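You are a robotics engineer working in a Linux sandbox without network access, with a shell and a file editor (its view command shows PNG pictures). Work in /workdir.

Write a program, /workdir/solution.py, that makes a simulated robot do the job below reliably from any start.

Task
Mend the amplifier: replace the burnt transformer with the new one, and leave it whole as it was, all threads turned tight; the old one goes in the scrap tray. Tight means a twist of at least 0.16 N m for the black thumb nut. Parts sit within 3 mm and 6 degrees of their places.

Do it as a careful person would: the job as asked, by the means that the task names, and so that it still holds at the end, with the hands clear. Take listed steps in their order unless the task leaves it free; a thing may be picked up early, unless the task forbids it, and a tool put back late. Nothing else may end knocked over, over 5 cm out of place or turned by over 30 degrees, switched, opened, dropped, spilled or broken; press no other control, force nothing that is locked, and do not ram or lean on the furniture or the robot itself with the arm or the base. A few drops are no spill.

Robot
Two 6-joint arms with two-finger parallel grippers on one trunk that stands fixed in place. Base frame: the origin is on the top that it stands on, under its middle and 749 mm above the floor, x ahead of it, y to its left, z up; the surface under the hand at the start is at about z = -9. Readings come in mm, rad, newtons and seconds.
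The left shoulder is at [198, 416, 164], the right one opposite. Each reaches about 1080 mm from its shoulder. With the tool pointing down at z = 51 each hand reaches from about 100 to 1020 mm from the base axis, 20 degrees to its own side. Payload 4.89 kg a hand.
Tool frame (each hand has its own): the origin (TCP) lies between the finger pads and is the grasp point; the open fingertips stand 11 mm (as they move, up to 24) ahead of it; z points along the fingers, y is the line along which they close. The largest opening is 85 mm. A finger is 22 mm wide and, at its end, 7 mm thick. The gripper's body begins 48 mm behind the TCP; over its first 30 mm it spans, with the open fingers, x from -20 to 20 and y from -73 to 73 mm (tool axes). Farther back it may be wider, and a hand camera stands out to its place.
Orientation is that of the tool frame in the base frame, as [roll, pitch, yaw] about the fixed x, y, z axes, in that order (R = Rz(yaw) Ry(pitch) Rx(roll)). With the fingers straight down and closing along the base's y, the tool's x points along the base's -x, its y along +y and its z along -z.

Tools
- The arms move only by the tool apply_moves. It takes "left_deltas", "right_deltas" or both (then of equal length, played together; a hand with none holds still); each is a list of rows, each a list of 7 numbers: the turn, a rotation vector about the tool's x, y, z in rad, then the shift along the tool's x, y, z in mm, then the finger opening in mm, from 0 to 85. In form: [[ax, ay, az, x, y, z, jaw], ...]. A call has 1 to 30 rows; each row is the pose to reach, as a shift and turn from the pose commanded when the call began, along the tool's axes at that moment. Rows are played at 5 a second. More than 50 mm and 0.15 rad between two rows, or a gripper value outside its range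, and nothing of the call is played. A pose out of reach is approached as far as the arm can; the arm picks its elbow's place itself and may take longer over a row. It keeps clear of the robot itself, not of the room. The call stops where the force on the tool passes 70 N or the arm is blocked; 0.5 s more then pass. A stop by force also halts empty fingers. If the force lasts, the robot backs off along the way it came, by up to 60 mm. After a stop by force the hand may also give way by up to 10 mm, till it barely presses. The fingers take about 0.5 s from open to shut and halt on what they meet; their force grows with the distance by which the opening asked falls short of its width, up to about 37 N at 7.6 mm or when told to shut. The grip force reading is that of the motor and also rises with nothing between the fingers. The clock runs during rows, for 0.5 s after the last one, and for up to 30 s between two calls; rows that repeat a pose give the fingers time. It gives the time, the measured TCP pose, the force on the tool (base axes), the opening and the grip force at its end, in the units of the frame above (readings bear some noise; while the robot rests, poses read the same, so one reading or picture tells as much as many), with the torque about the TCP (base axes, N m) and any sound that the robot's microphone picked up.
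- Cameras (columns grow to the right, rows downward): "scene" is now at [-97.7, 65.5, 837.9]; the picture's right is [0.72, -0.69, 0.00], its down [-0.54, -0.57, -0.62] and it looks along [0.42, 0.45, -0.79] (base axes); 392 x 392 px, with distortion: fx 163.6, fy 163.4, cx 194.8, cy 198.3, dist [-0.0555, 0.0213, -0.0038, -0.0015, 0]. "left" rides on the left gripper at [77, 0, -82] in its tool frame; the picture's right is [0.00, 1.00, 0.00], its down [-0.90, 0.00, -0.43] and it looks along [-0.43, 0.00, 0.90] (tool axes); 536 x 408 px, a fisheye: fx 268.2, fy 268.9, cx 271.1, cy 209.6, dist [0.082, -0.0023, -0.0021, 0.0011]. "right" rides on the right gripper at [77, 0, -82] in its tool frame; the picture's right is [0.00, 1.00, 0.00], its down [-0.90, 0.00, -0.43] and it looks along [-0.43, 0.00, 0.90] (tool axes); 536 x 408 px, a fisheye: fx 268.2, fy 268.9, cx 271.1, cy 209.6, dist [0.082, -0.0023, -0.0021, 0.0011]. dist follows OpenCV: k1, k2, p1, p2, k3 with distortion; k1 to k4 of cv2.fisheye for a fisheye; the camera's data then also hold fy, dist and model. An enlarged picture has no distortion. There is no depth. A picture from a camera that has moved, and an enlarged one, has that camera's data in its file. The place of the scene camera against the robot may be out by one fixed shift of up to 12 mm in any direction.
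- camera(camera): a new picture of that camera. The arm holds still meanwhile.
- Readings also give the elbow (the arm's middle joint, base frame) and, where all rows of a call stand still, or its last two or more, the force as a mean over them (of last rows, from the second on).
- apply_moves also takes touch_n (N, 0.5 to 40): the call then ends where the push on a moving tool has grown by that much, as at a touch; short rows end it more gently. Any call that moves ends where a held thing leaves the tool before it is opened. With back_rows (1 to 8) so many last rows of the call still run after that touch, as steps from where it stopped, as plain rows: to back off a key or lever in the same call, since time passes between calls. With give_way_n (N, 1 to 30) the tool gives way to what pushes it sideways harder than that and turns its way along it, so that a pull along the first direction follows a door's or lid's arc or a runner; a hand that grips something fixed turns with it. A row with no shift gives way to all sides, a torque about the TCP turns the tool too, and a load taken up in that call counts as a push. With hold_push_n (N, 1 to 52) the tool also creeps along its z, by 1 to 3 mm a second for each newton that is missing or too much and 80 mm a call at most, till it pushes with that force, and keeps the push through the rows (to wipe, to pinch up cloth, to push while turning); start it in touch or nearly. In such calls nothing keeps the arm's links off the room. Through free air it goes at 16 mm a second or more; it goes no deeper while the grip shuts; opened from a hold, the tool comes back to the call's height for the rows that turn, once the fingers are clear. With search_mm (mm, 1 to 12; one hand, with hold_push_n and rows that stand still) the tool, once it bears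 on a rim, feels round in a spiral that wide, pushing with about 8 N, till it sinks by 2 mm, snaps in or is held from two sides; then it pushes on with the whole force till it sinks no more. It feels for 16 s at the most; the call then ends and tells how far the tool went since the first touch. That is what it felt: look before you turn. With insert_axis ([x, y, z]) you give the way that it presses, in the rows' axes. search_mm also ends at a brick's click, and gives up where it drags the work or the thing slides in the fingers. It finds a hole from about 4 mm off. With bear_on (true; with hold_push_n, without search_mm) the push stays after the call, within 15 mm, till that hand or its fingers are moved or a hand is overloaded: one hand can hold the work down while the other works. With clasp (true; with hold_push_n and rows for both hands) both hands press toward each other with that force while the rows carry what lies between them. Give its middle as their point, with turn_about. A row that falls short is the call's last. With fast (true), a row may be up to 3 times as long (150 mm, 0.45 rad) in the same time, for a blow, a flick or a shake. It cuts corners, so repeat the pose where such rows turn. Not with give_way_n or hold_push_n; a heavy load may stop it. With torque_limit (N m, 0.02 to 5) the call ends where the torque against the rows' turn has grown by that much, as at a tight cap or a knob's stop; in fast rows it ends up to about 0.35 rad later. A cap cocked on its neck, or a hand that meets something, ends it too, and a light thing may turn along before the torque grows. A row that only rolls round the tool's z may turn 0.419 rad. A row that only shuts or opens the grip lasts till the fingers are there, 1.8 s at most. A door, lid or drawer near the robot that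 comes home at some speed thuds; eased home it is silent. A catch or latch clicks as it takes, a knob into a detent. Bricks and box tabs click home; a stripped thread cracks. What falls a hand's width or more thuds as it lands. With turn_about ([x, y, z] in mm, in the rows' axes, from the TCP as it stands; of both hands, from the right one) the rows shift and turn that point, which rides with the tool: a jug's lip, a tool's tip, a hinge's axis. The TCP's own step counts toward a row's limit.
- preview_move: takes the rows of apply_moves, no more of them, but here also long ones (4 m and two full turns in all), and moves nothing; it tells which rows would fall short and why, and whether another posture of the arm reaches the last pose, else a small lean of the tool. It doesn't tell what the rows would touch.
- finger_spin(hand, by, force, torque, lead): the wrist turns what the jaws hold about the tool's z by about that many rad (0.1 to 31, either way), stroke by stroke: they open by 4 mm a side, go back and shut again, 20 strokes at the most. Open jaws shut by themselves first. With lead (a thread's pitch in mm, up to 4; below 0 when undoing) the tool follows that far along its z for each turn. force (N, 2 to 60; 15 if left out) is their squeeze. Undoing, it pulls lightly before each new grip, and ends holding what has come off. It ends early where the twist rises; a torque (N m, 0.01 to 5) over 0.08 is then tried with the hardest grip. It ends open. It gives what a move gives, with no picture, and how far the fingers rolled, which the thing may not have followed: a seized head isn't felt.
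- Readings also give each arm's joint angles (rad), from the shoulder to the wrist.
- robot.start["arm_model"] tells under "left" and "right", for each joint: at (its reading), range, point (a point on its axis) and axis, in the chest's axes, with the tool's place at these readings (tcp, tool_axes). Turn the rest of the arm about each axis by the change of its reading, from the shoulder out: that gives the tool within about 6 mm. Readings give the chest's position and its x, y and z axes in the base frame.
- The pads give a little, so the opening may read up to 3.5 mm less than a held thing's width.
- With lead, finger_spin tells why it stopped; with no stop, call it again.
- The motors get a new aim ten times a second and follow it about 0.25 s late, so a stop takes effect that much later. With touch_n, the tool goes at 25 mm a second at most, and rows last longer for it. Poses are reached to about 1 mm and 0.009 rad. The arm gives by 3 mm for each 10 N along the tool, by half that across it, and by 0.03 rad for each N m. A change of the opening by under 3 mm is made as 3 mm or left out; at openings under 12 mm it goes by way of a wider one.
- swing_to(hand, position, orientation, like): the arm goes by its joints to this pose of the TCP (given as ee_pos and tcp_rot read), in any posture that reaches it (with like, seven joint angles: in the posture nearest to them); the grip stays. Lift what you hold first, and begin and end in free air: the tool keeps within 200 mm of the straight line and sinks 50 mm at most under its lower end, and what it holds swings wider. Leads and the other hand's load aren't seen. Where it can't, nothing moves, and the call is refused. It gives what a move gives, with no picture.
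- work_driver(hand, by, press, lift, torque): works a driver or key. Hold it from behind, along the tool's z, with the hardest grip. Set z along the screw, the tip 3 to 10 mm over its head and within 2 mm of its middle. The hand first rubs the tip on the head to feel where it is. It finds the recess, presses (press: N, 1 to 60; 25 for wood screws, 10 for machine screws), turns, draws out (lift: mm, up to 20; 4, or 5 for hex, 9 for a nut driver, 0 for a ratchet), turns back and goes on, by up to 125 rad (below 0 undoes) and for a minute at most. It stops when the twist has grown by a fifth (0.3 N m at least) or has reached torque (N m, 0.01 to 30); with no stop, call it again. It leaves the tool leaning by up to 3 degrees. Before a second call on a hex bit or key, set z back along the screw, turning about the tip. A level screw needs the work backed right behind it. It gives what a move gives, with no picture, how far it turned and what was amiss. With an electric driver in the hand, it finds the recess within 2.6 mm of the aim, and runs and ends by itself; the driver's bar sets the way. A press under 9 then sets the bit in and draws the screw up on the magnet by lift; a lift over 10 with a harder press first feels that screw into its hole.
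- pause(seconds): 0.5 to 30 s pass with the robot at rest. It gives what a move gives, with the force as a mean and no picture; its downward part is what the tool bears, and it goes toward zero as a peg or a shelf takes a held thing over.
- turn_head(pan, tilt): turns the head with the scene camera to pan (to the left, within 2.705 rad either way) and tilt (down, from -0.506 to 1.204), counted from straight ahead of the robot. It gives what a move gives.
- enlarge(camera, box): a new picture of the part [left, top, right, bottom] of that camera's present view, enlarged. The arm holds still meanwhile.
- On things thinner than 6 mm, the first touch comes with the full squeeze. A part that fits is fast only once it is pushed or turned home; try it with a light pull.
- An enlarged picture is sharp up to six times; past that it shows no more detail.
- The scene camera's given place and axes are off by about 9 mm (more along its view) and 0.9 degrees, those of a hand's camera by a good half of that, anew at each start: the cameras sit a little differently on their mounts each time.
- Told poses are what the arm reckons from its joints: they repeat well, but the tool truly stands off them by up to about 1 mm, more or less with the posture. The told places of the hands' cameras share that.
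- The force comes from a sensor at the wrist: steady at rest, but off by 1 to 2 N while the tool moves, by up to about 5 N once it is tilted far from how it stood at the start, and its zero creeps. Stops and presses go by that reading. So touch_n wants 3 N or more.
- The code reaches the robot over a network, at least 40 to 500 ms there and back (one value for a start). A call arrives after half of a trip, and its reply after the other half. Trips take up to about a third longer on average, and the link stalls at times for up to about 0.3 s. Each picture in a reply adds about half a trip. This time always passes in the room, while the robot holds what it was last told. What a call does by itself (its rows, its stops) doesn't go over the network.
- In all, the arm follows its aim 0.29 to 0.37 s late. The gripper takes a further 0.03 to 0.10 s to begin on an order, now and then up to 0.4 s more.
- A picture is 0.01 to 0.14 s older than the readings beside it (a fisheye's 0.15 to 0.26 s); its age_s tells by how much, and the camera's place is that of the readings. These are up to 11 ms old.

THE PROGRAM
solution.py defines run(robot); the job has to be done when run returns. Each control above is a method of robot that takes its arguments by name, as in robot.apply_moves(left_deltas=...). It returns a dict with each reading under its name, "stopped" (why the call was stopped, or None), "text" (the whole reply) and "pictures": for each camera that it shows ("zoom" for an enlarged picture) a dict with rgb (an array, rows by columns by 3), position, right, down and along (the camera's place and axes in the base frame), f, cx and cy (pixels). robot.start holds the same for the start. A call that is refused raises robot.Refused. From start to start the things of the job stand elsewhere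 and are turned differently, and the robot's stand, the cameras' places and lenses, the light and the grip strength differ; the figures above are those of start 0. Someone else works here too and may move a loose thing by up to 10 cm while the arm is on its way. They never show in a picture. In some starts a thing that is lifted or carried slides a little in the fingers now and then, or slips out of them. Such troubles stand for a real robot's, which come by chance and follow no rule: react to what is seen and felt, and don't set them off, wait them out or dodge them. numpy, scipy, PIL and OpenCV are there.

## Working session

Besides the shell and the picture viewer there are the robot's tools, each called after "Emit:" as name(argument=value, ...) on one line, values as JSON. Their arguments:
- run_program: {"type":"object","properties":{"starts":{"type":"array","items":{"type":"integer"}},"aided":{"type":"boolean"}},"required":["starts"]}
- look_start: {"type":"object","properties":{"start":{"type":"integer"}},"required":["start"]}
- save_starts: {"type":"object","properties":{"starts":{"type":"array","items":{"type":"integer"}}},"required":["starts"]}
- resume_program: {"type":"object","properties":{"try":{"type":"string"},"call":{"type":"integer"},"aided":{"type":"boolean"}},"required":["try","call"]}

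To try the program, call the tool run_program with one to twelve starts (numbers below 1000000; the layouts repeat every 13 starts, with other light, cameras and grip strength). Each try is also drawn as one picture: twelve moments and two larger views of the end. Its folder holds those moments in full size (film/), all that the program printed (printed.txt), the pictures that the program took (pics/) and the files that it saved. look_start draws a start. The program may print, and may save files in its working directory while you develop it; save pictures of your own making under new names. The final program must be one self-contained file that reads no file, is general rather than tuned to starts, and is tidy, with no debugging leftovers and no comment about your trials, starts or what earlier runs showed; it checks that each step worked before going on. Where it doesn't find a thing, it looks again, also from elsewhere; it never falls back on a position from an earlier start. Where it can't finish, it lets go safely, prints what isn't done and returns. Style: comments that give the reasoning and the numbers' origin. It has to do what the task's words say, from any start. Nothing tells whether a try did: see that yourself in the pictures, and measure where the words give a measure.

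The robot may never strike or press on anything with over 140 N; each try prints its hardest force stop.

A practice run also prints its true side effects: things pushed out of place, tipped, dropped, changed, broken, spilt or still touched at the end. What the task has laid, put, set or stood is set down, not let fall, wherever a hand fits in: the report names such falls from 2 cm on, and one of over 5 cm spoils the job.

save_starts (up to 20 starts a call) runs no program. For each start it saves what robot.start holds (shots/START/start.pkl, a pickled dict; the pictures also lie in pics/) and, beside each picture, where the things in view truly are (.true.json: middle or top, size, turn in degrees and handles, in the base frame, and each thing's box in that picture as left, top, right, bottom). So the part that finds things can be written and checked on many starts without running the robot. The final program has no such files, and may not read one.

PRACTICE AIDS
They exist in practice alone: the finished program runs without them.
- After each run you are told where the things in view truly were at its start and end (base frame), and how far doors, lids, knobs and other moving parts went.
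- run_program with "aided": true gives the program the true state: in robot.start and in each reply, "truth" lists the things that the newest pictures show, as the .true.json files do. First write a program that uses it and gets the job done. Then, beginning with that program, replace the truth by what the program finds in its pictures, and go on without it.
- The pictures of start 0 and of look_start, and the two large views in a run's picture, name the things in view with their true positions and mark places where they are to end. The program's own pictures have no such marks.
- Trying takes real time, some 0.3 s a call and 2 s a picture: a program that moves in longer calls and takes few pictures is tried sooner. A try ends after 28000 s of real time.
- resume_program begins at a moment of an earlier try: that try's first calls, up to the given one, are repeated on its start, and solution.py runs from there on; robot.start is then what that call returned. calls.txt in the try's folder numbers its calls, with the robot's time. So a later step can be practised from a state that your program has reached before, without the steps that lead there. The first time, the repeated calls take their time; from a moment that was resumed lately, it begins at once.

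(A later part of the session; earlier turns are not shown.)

View /tmp/m0.png

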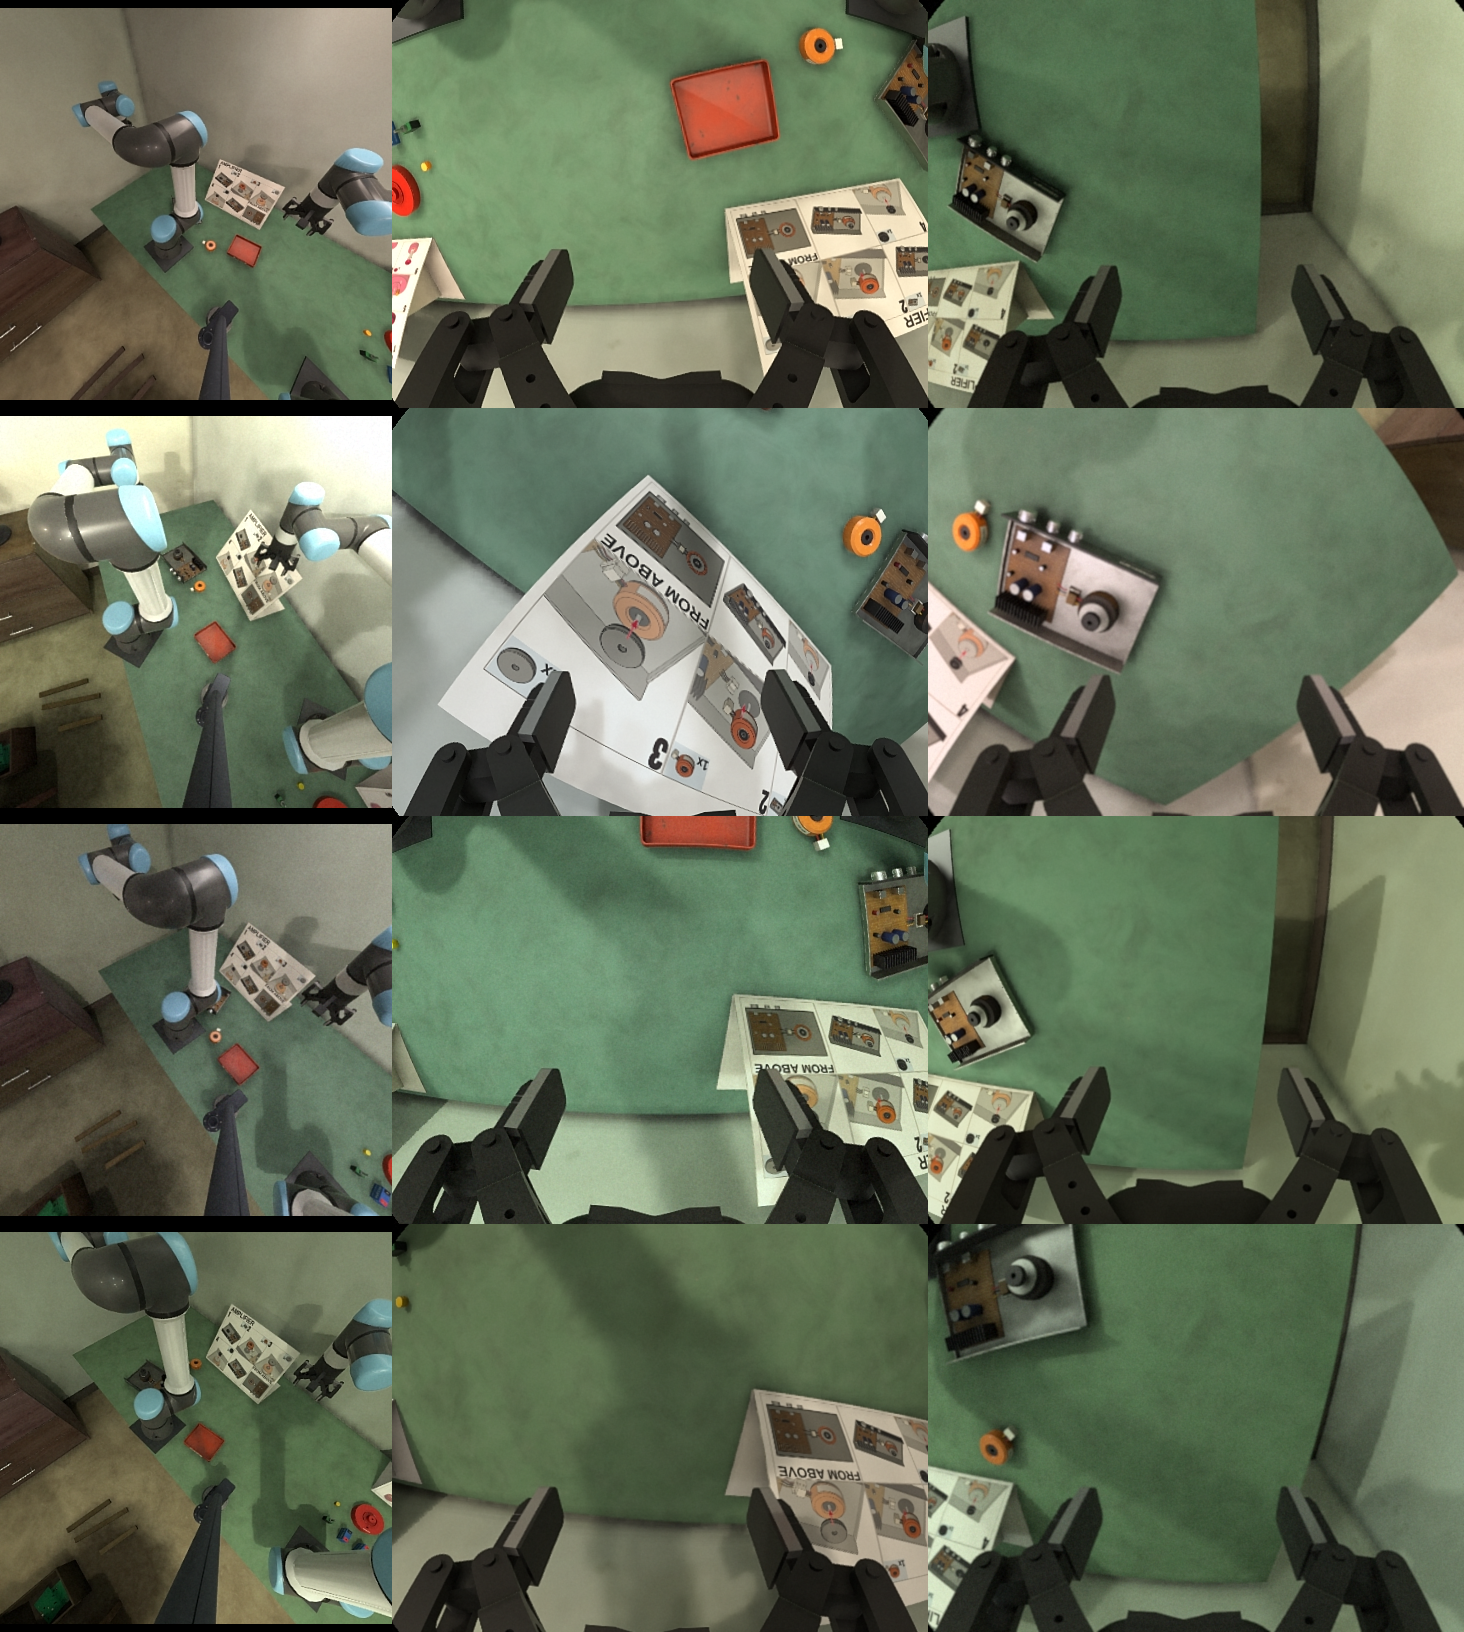

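View /tmp/m4.png

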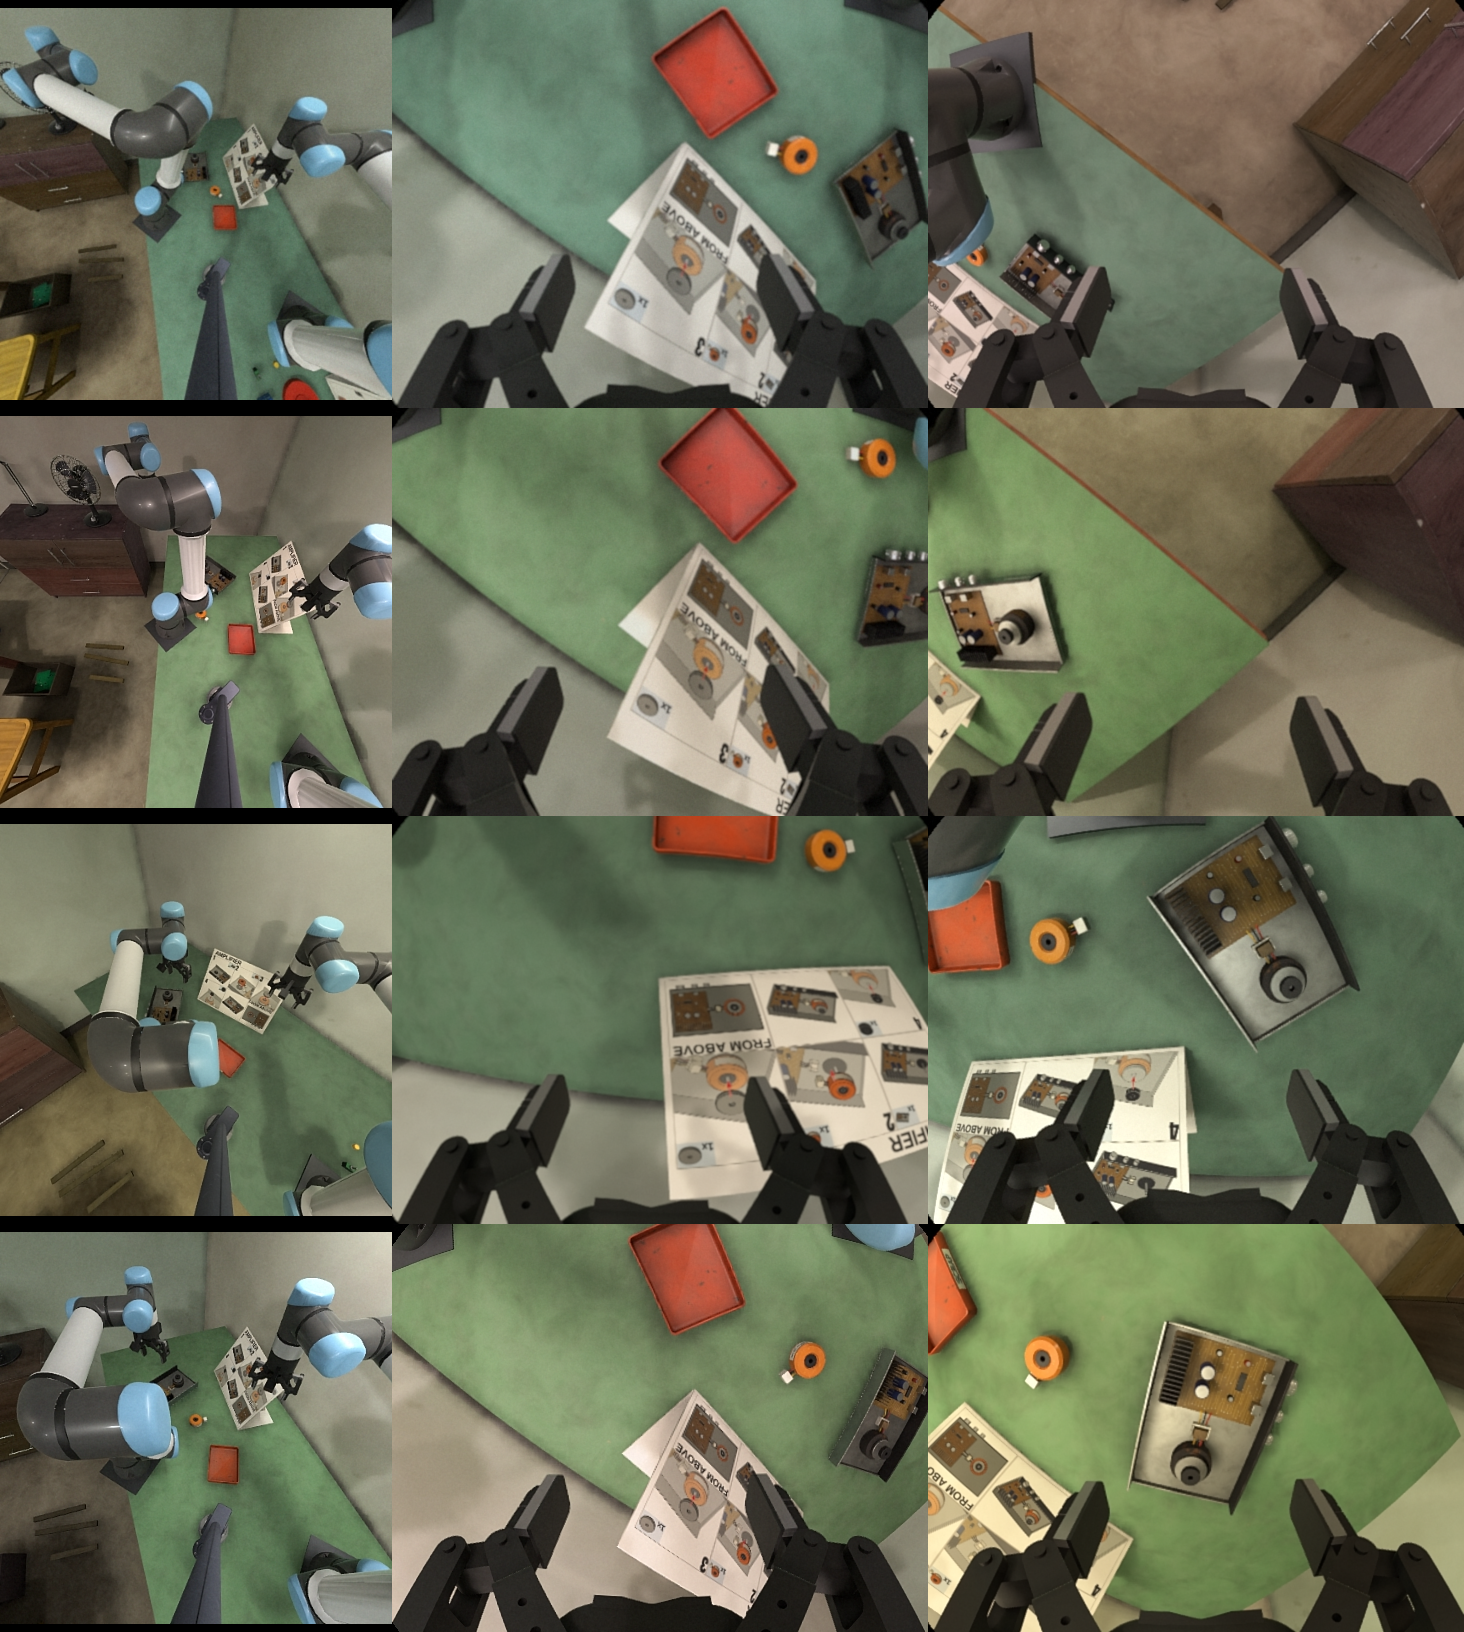

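View /tmp/m8.png

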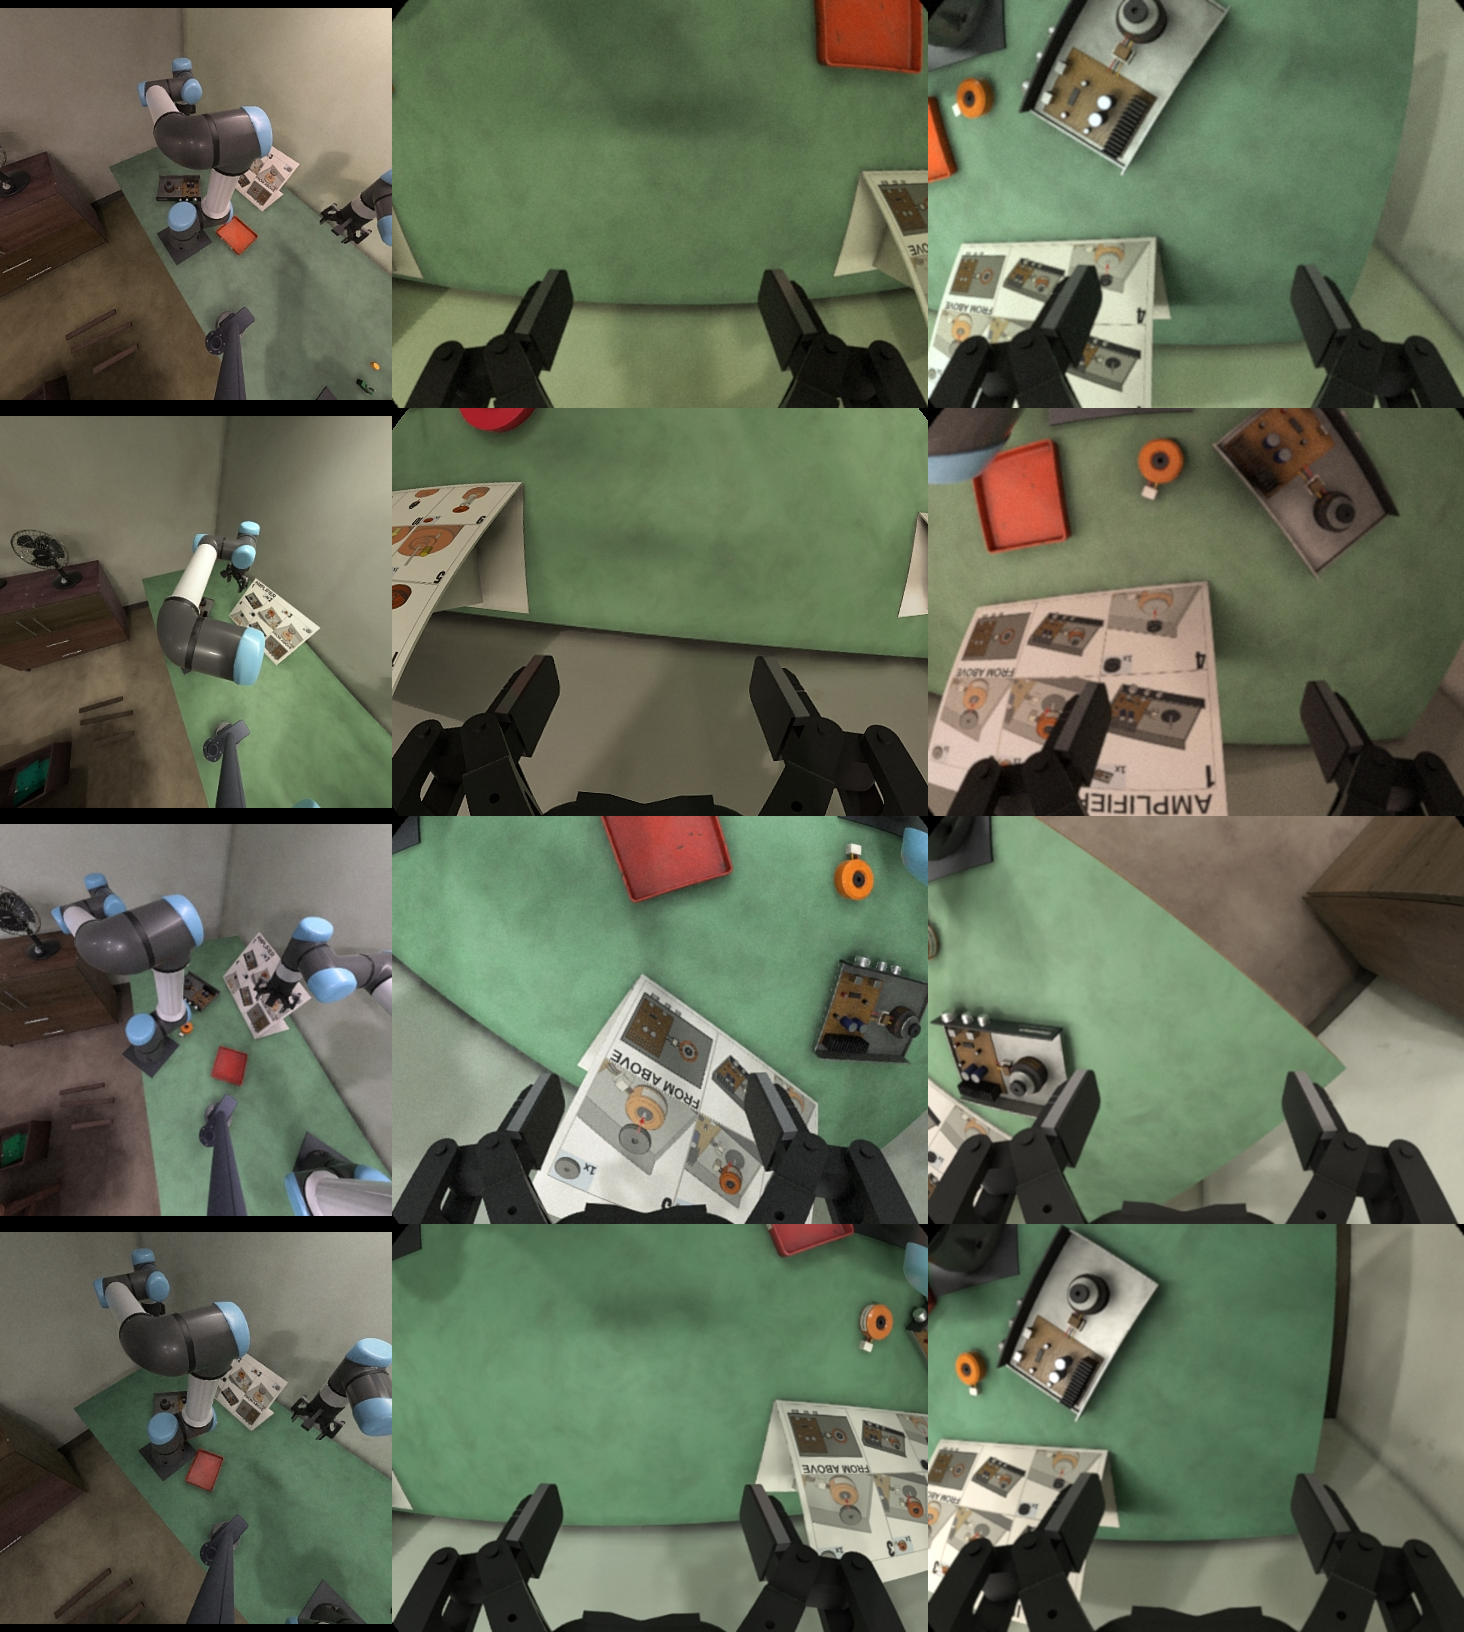

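```bash
mkdir -p /workdir/dev; cd /workdir; cat > dev/lib0.py <<'E'
import numpy as np, cv2, pickle, time
from scipy.spatial.transform import Rotation as Rot
np.set_printoptions(precision=2, suppress=True, linewidth=200)

def down(yaw, lean=0.0):
    # yaw: azimuth of the tool's -x (the way the camera looks); lean>0 tips the fingers along that way
    return (Rot.from_euler('z', yaw) * Rot.from_euler('y', np.pi - lean)).as_matrix()

class Arm:
    def __init__(s, robot, hand):
        s.r = robot; s.h = hand; s.last = robot.start; s.jaw = min(85, robot.start[hand+'_grip_width'])
    def pose(s):
        return np.array(s.last[s.h+'_ee_pos']), Rot.from_euler('xyz', s.last[s.h+'_tcp_rot']).as_matrix()
    def rows(s, p, R, step=40, rstep=0.14):
        p0, R0 = s.pose()
        if R is None: R = R0
        if p is None: p = p0
        d = R0.T @ (np.array(p, float) - p0); w = Rot.from_matrix(R0.T @ R).as_rotvec()
        n = max(1, int(np.ceil(max(np.linalg.norm(d)/step, np.linalg.norm(w)/rstep))))
        return [[*map(float, w*k/n), *map(float, d*k/n), float(s.jaw)] for k in range(1, n+1)]
    def play(s, rows, **kw):
        s.last = s.r.apply_moves(**{s.h+'_deltas': rows}, **kw)
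        return s.last
    def go(s, p=None, R=None, step=40, **kw):
        while True:
            rows = s.rows(p, R, step)
            s.play(rows[:30], **kw)
            if s.last['stopped']: print('STOP', s.last['stopped']); break
            if len(rows) <= 30: break
        return s.last
    def grip(s, w):
        s.jaw = w
        return s.play([[0,0,0,0,0,0,float(w)]])
    def say(s, tag=''):
        L = s.last; h = s.h
        print(tag, 't', L['time'], 'p', L[h+'_ee_pos'], 'rot', L[h+'_tcp_rot'], 'F', L[h+'_ft_force'], 'T', L[h+'_torque'], 'w', L[h+'_grip_width'], 'gf', L[h+'_gripper_force'], 'q', L[h+'_joint angles'], L['stopped'])
E
cat > dev/e1.py <<'E'
def run(robot):
    L = Arm(robot, 'left')
    r = robot.enlarge(camera='scene', box=[205, 90, 305, 200]); print(r['text']); print({k:v for k,v in r['pictures']['zoom'].items() if k!='rgb'}, r['pictures']['zoom']['rgb'].shape)
    nut = np.array([536, 486, 35.])
    def view(target, yaw, lean, dist):
        R = down(yaw, lean)
        along = R @ np.array([-0.43, 0, 0.903])
        cam = target - along*dist
        p = cam - R @ np.array([77, 0, -82])
        r = L.go(p, R); L.say(); print(list(r['pictures']))
        print(r['text'])
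        r = robot.camera(camera='left'); print(r['text'])
        r = robot.enlarge(camera='left', box=[271-80, 210-70, 271+80, 210+70]);print(r['text']); print({k:v for k,v in r['pictures']['zoom'].items() if k!='rgb'}, r['pictures']['zoom']['rgb'].shape)
    t = nut + np.array([-20, 6, -10])
    view(t, 0, -0.44, 220)
    view(t, np.radians(73), 0.3, 240)
    view(t, np.radians(-17), 0.3, 240)
    L.go([420, 400, 200], down(0))
    n = np.array([383, 280, 12.])
    view(n, 0, -0.44, 200)
    view(n, np.radians(-136), 0.6, 220)
    view(n, np.radians(-190), 0.3, 220)
E
cat dev/lib0.py dev/e1.py > solution.py
```

```text
(no output)
```

Emit:
run_program(starts=[7], aided=true)

```text
start 7: the program ran to its end; ended at 21 s after 20 calls; force stops 0; side effects: none; picture: runs/002_start7/film.png
truly, at the start (base frame, mm): amplifier chassis middle [484.0, 511.0, 25.0], turned 163.0 degrees; new transformer middle [383.0, 280.0, 12.0], turned -46.0 degrees; clamp disc middle [536.0, 486.0, 42.0], turned 163.0 degrees; black thumb nut middle [536.0, 486.0, 55.0], turned 24.0 degrees; burnt transformer middle [525.0, 489.0, 23.0], turned 163.0 degrees; scrap tray top [246.0, 80.0, 2.0], turned 24.0 degrees; scrap tray middle [246.0, 80.0, 10.0], turned -156.0 degrees; amplifier leaflet middle [641.0, 166.0, 123.0], turned -137.0 degrees
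truly, at the end (base frame, mm): amplifier chassis middle [484.0, 511.0, 25.0], turned 163.0 degrees; new transformer middle [383.0, 280.0, 12.0], turned -46.0 degrees; clamp disc middle [536.0, 486.0, 42.0], turned 163.0 degrees; black thumb nut middle [536.0, 486.0, 55.0], turned 24.0 degrees; burnt transformer middle [525.0, 489.0, 23.0], turned 163.0 degrees; scrap tray top [246.0, 80.0, 2.0], turned 24.0 degrees; amplifier leaflet middle [641.0, 166.0, 123.0], turned -137.0 degrees; scrap tray middle [246.0, 80.0, 10.0], turned -156.0 degrees
 -0.07] w 85.2 gf 0.0 q [-0.307, 0.14, 0.0, 2.072, 1.663, 1.316, -2.749] None
[]
time: 18.1
left_ee_pos: [440.1, 335.8, 98.6]
left_tcp_rot: [3.142, 0.599, 0.771]
left_ft_force: [-0.2, -0.2, 0.2]
left_torque: [0.06, -0.07, -0.07]
left_grip_width: 85.2
left_gripper_force: 0.0
left_joint angles: [-0.307, 0.14, 0.0, 2.072, 1.663, 1.316, -2.749]
left_elbow: [118.0, 431.0, 585.0]
right_ee_pos: [386.7, 39.2, 353.5]
right_tcp_rot: [3.138, 0.002, 3.14]
right_ft_force: [0.0, 0.0, 0.0]
right_torque: [-0.01, 0.0, -0.01]
right_grip_width: 85.2
right_gripper_force: 0.1
right_joint angles: [0.712, 0.129, 0.0, 1.417, 1.55, 1.569, 0.712]
right_elbow: [96.9, -379.0, 586.1]
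left joints allow a turn about the tool's z of: [0.175, -5.76]
chest position: [0.2, 0.1, 164.0]
chest axes: [[1.0, 0.0, 0.0], [0.0, 1.0, 0.0], [0.0, 0.0, 1.0]]
head pan, tilt: [0.524, 1.023]
taken
3.22 times; it has an f, cx and cy of its own
{'position': array([518.5, 413.6, 121.2]), 'right': array([ 0.7 , -0.72, -0.  ]), 'down': array([-0.36, -0.35,  0.86]), 'along': array([-0.62, -0.6 , -0.5 ]), 'f': 862.4, 'cx': 268.2, 'cy': 266.4, 'age_s': 0.196} (536, 536, 3)
 t 20.6 p [435.9, 291.9, 110.9] rot [3.112, 0.4, 0.145] F [-0.8, 0.8, 0.4] T [-0.08, -0.18, 0.03] w 85.2 gf 0.1 q [-0.058, 0.096, 0.0, 2.054, 1.754, 1.508, -3.06] None
[]
time: 20.6
left_ee_pos: [435.9, 291.9, 110.9]
left_tcp_rot: [3.112, 0.4, 0.145]
left_ft_force: [-0.8, 0.8, 0.4]
left_torque: [-0.08, -0.18, 0.03]
left_grip_width: 85.2
left_gripper_force: 0.1
left_joint angles: [-0.058, 0.096, 0.0, 2.054, 1.754, 1.508, -3.06]
left_elbow: [101.1, 415.0, 586.9]
left hand out of reach, approached as far as the arm can: row 6 (row 6: joint 6 at its end (1 is at the shoulder); short by 5.0 mm and 0.105 rad)
right_ee_pos: [386.6, 39.2, 353.4]
right_tcp_rot: [3.138, 0.0, 3.14]
right_ft_force: [0.0, 0.0, 0.4]
right_torque: [0.0, 0.01, -0.01]
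right_grip_width: 85.2
right_gripper_force: 0.1
right_joint angles: [0.712, 0.129, 0.0, 1.417, 1.55, 1.569, 0.712]
right_elbow: [96.9, -379.0, 586.1]
left joints allow a turn about the tool's z of: [0.0, -6.109]
chest position: [0.2, 0.1, 164.0]
chest axes: [[1.0, 0.0, 0.0], [0.0, 1.0, 0.0], [0.0, 0.0, 1.0]]
head pan, tilt: [0.524, 1.023]
taken
3.22 times; it has an f, cx and cy of its own
{'position': array([538.3, 310.5, 155. ]), 'right': array([ 0.16, -0.99,  0.03]), 'down': array([-0.66, -0.08,  0.75]), 'along': array([-0.74, -0.13, -0.66]), 'f': 862.4, 'cx': 268.2, 'cy': 266.4, 'age_s': 0.202} (536, 536, 3)
```

```bash
cd /workdir; ls runs runs/002_start7 runs/002_start7/pics; cat runs/002_start7/calls.txt | cut -c1-200; cat > dev/mont.py <<'E'
import sys,cv2,numpy as np
def mont(out,files,cols=3,w=536):
    ims=[]
    for f in files:
        im=cv2.imread(f) if isinstance(f,str) else f
        im=cv2.resize(im,(w,int(im.shape[0]*w/im.shape[1])),interpolation=cv2.INTER_AREA)
        if isinstance(f,str): cv2.putText(im,'/'.join(f.split('/')[-3:]).replace('pics/','').replace('.png',''),(3,12),0,0.4,(0,255,255),1)
        ims.append(im)
    rows=[]
    for i in range(0,len(ims),cols):
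        r=ims[i:i+cols]; h=max(m.shape[0] for m in r)
        r=[cv2.copyMakeBorder(m,0,h-m.shape[0],0,0,0) for m in r]+[np.zeros((h,w,3),np.uint8)]*(cols-len(r))
        rows.append(np.hstack(r))
    cv2.imwrite(out,np.vstack(rows))
if __name__=='__main__':
    mont(sys.argv[1],sys.argv[4:],int(sys.argv[2]),int(sys.argv[3]))
E
python3 dev/mont.py /tmp/a.png 3 536 $(ls runs/002_start7/pics/*zoom*.png | tail -6); ls runs/002_start7/pics/*zoom*.png | head -1 | xargs -I{} cp {} /tmp/b.png
```

```text
runs:
002_start7

runs/002_start7:
calls.txt
film
film.png
pics
printed.txt
solution.py

runs/002_start7/pics:
000_left.json
000_left.png
000_right.json
000_right.png
000_scene.json
000_scene.png
001_zoom.json
001_zoom.png
003_left.json
003_left.png
004_zoom.json
004_zoom.png
007_left.json
007_left.png
008_zoom.json
008_zoom.png
010_left.json
010_left.png
011_zoom.json
011_zoom.png
015_left.json
015_left.png
016_zoom.json
016_zoom.png
019_left.json
019_left.png
020_zoom.json
020_zoom.png
022_left.json
022_left.png
023_zoom.json
023_zoom.png
1 0.1 s enlarge
2 2.3 s apply_moves
3 2.5 s camera
4 2.7 s enlarge
5 5.8 s apply_moves
6 6.0 s camera
7 6.3 s enlarge
8 9.5 s apply_moves
9 9.7 s camera
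10 10.0 s enlarge
11 11.7 s apply_moves
12 13.2 s apply_moves
13 13.4 s camera
14 13.7 s enlarge
15 18.1 s apply_moves
16 18.3 s camera
17 18.6 s enlarge
18 20.6 s apply_moves
19 20.8 s camera
20 21.1 s enlarge
```

View /tmp/a.png

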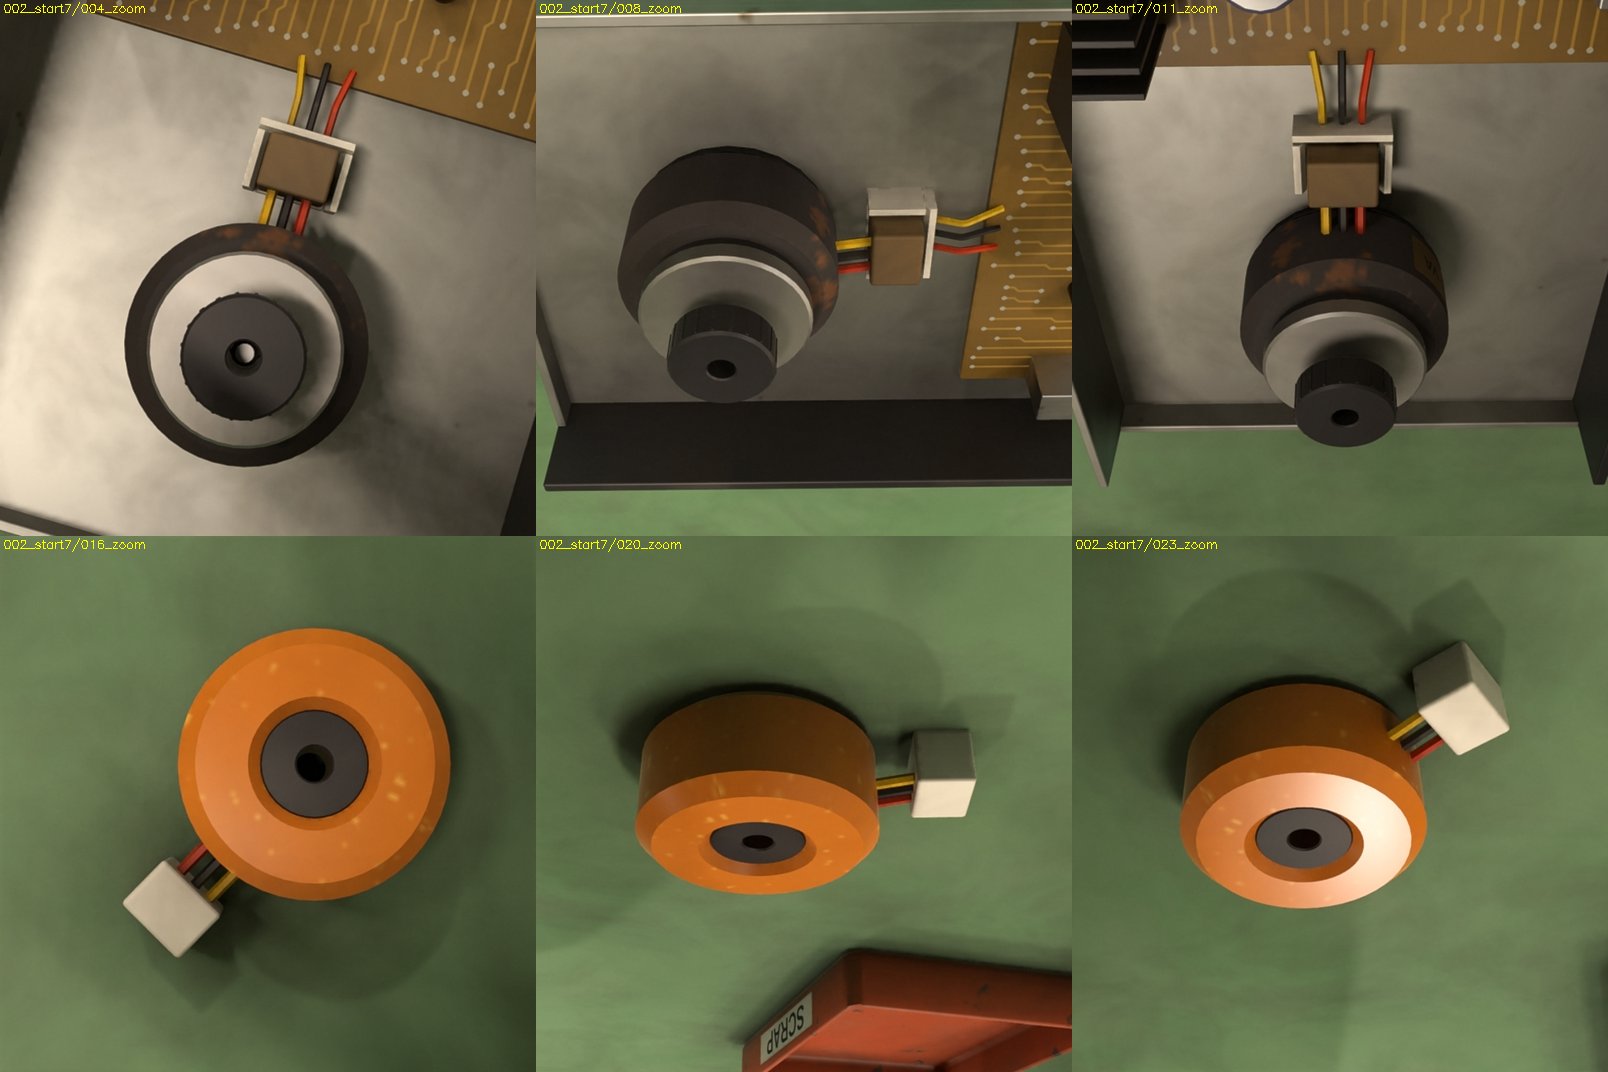

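View /tmp/b.png

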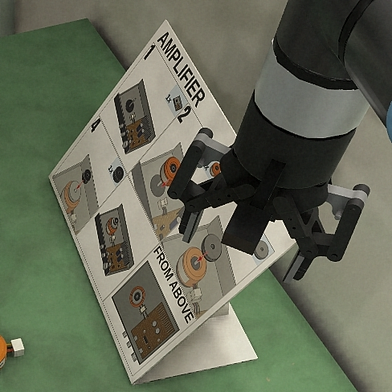

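```bash
cd /workdir; cat >> dev/lib0.py <<'E'
    def view(s, target, yaw, lean, dist, half=80):
        R = down(yaw, lean)
        along = R @ np.array([-0.43, 0, 0.903])
        s.go(np.array(target) - along*dist - R @ np.array([77, 0, -82]), R)
        return s.r.enlarge(camera=s.h, box=[271-half, 210-half, 271+half, 210+half])
    def zoom_tcp(s, half=90):
        return s.r.enlarge(camera=s.h, box=[271-half, 270-half, 271+half, 270+half])
def truth(r, *names):
    for t in r.get('truth', []):
        if 'centre' in t and any(n in t['name'] for n in names): print('   TRUE', t['name'], t['centre'], t['yaw'], t['tilt'], t['foot_top_z'])
def extra(r):
    return ' | '.join(l for l in r['text'].split('\n') if not l.startswith(('time','left_','right_','chest','head')))
E
cat > dev/e2.py <<'E'
def run(robot):
    L = Arm(robot, 'left')
    L.go([430, 450, 330])
    L.view([620, 190, 130.], np.radians(-47), 0.4, 400, half=150)
    for bx in ([120,100,280,260],[200,100,360,260],[120,170,280,330],[260,170,420,330]):
        robot.enlarge(camera='left', box=bx)
    L.go([536, 486, 200], down(np.radians(-17)))
    L.jaw = 45
    L.go([536, 486, 100]); truth(L.zoom_tcp(), 'nut')
    L.go([536, 486, 72], step=10, touch_n=5); L.say(); truth(L.zoom_tcp(), 'nut')
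    for i in range(3):
        r = L.last = robot.finger_spin(hand='left', by=-6.28, lead=-1.0, force=30); L.say(); print(extra(r), [k for k in r if not k.startswith(('left','right'))])
        truth(L.zoom_tcp(), 'nut', 'chassis')
E
cat dev/lib0.py dev/e2.py > solution.py
```

```text
(no output)
```

Emit:
run_program(starts=[7], aided=true)

```text
start 7: the program ran to its end; ended at 102 s after 18 calls; force stops 0; side effects: none; picture: runs/003_start7/film.png
truly, at the start (base frame, mm): amplifier chassis middle [484.0, 511.0, 25.0], turned 163.0 degrees; new transformer middle [383.0, 280.0, 12.0], turned -46.0 degrees; clamp disc middle [536.0, 486.0, 42.0], turned 163.0 degrees; black thumb nut middle [536.0, 486.0, 55.0], turned 24.0 degrees; burnt transformer middle [525.0, 489.0, 23.0], turned 163.0 degrees; scrap tray top [246.0, 80.0, 2.0], turned 24.0 degrees; scrap tray middle [246.0, 80.0, 10.0], turned -156.0 degrees; amplifier leaflet middle [641.0, 166.0, 123.0], turned -137.0 degrees
truly, at the end (base frame, mm): amplifier chassis middle [484.0, 511.0, 25.0], turned 163.0 degrees; new transformer middle [383.0, 280.0, 12.0], turned -46.0 degrees; clamp disc middle [536.0, 486.0, 42.0], turned 163.0 degrees; black thumb nut middle [536.0, 486.0, 58.0], turned 24.0 degrees; burnt transformer middle [525.0, 489.0, 23.0], turned 163.0 degrees; scrap tray top [246.0, 80.0, 2.0], turned 24.0 degrees; amplifier leaflet middle [641.0, 166.0, 123.0], turned -137.0 degrees; scrap tray middle [246.0, 80.0, 10.0], turned -156.0 degrees
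   TRUE black thumb nut [536.0, 486.0, 55.0] 24.0 0 [48.0, 63.0]
 t 10.3 p [536.5, 486.1, 72.1] rot [-3.14, -0.002, 2.845] F [0.0, 0.2, 0.7] T [-0.01, -0.01, 0.02] w 45.2 gf 0.1 q [-0.421, 0.18, 0.0, 2.143, 2.321, 1.571, -0.717] None
   TRUE black thumb nut [536.0, 486.0, 55.0] 24.0 0 [48.0, 63.0]
 t 34.9 p [536.3, 486.5, 73.7] rot [-3.14, -0.002, -0.3] F [0.0, 0.0, 0.1] T [0.01, -0.02, 0.0] w 39.6 gf 0.1 q [-0.421, 0.176, 0.0, 2.145, 2.323, 1.571, 2.421] None
fingers rolled: -6.283 | strokes: 3 ['stopped', 'text', 'time', 'chest position', 'chest axes', 'head pan, tilt', 'fingers rolled', 'strokes', 'truth', 'pictures']
   TRUE amplifier chassis [484.0, 511.0, 25.0] 163.0 0 [-2.0, 53.0]
   TRUE black thumb nut [536.0, 486.0, 56.0] 24.0 0 [49.0, 64.0]
 t 68.5 p [535.7, 486.6, 74.5] rot [3.131, 0.004, -0.307] F [-0.2, 0.2, -0.2] T [-0.02, -0.04, 0.0] w 39.6 gf 0.1 q [-0.424, 0.175, 0.0, 2.138, 2.304, 1.566, 2.409] None
fingers rolled: -6.283 | strokes: 3 ['stopped', 'text', 'time', 'chest position', 'chest axes', 'head pan, tilt', 'fingers rolled', 'strokes', 'truth', 'pictures']
   TRUE amplifier chassis [484.0, 511.0, 25.0] 163.0 0 [-2.0, 53.0]
   TRUE black thumb nut [536.0, 486.0, 57.0] 23.0 0 [50.0, 65.0]
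 t 102.0 p [535.9, 486.4, 75.7] rot [-3.135, -0.005, -0.305] F [0.5, 0.2, 0.5] T [-0.02, 0.06, 0.01] w 39.6 gf 0.1 q [-0.421, 0.169, 0.0, 2.149, 2.327, 1.573, 2.414] None
fingers rolled: -6.283 | strokes: 3 ['stopped', 'text', 'time', 'chest position', 'chest axes', 'head pan, tilt', 'fingers rolled', 'strokes', 'truth', 'pictures']
   TRUE amplifier chassis [484.0, 511.0, 25.0] 163.0 0 [-2.0, 53.0]
   TRUE black thumb nut [536.0, 486.0, 58.0] 24.0 0 [51.0, 66.0]
```

```bash
cd /workdir; python3 dev/mont.py /tmp/a.png 3 536 $(ls runs/003_start7/pics/*zoom*.png | head -9)
```

```text
(no output)
```

View /tmp/a.png

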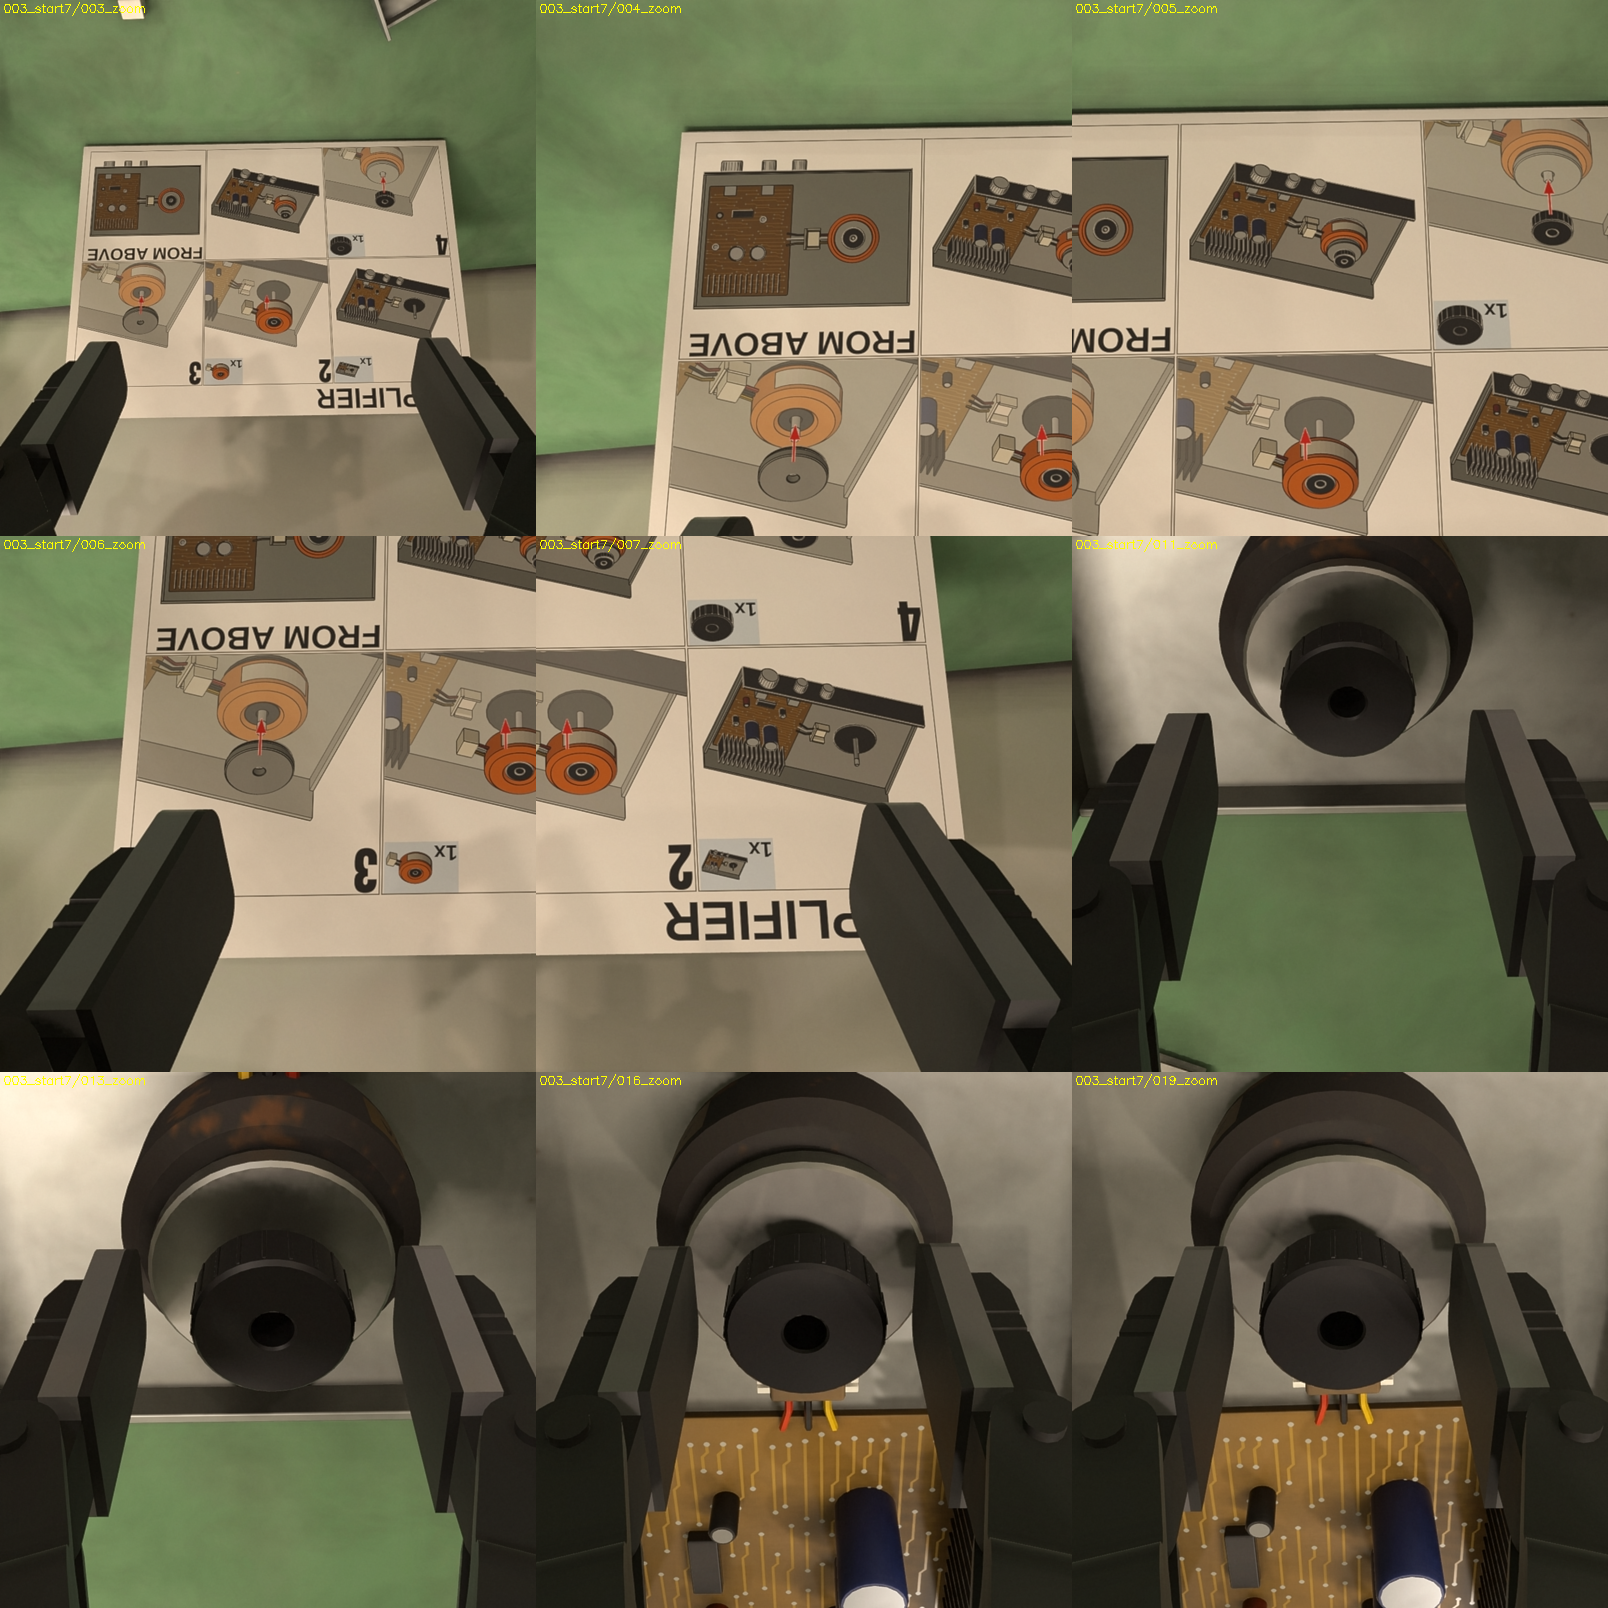

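```bash
cd /workdir; cat > dev/e3.py <<'E'
def run(robot):
    L = Arm(robot, 'left')
    for i in range(4):
        r = L.last = robot.finger_spin(hand='left', by=-6.28, lead=-1.0, force=30); L.say(); print(extra(r))
        truth(L.zoom_tcp(), 'nut')
        if r['left_gripper_force'] > 5: break
    print(r['text'])
E
cat dev/lib0.py dev/e3.py > solution.py
```

```text
(no output)
```

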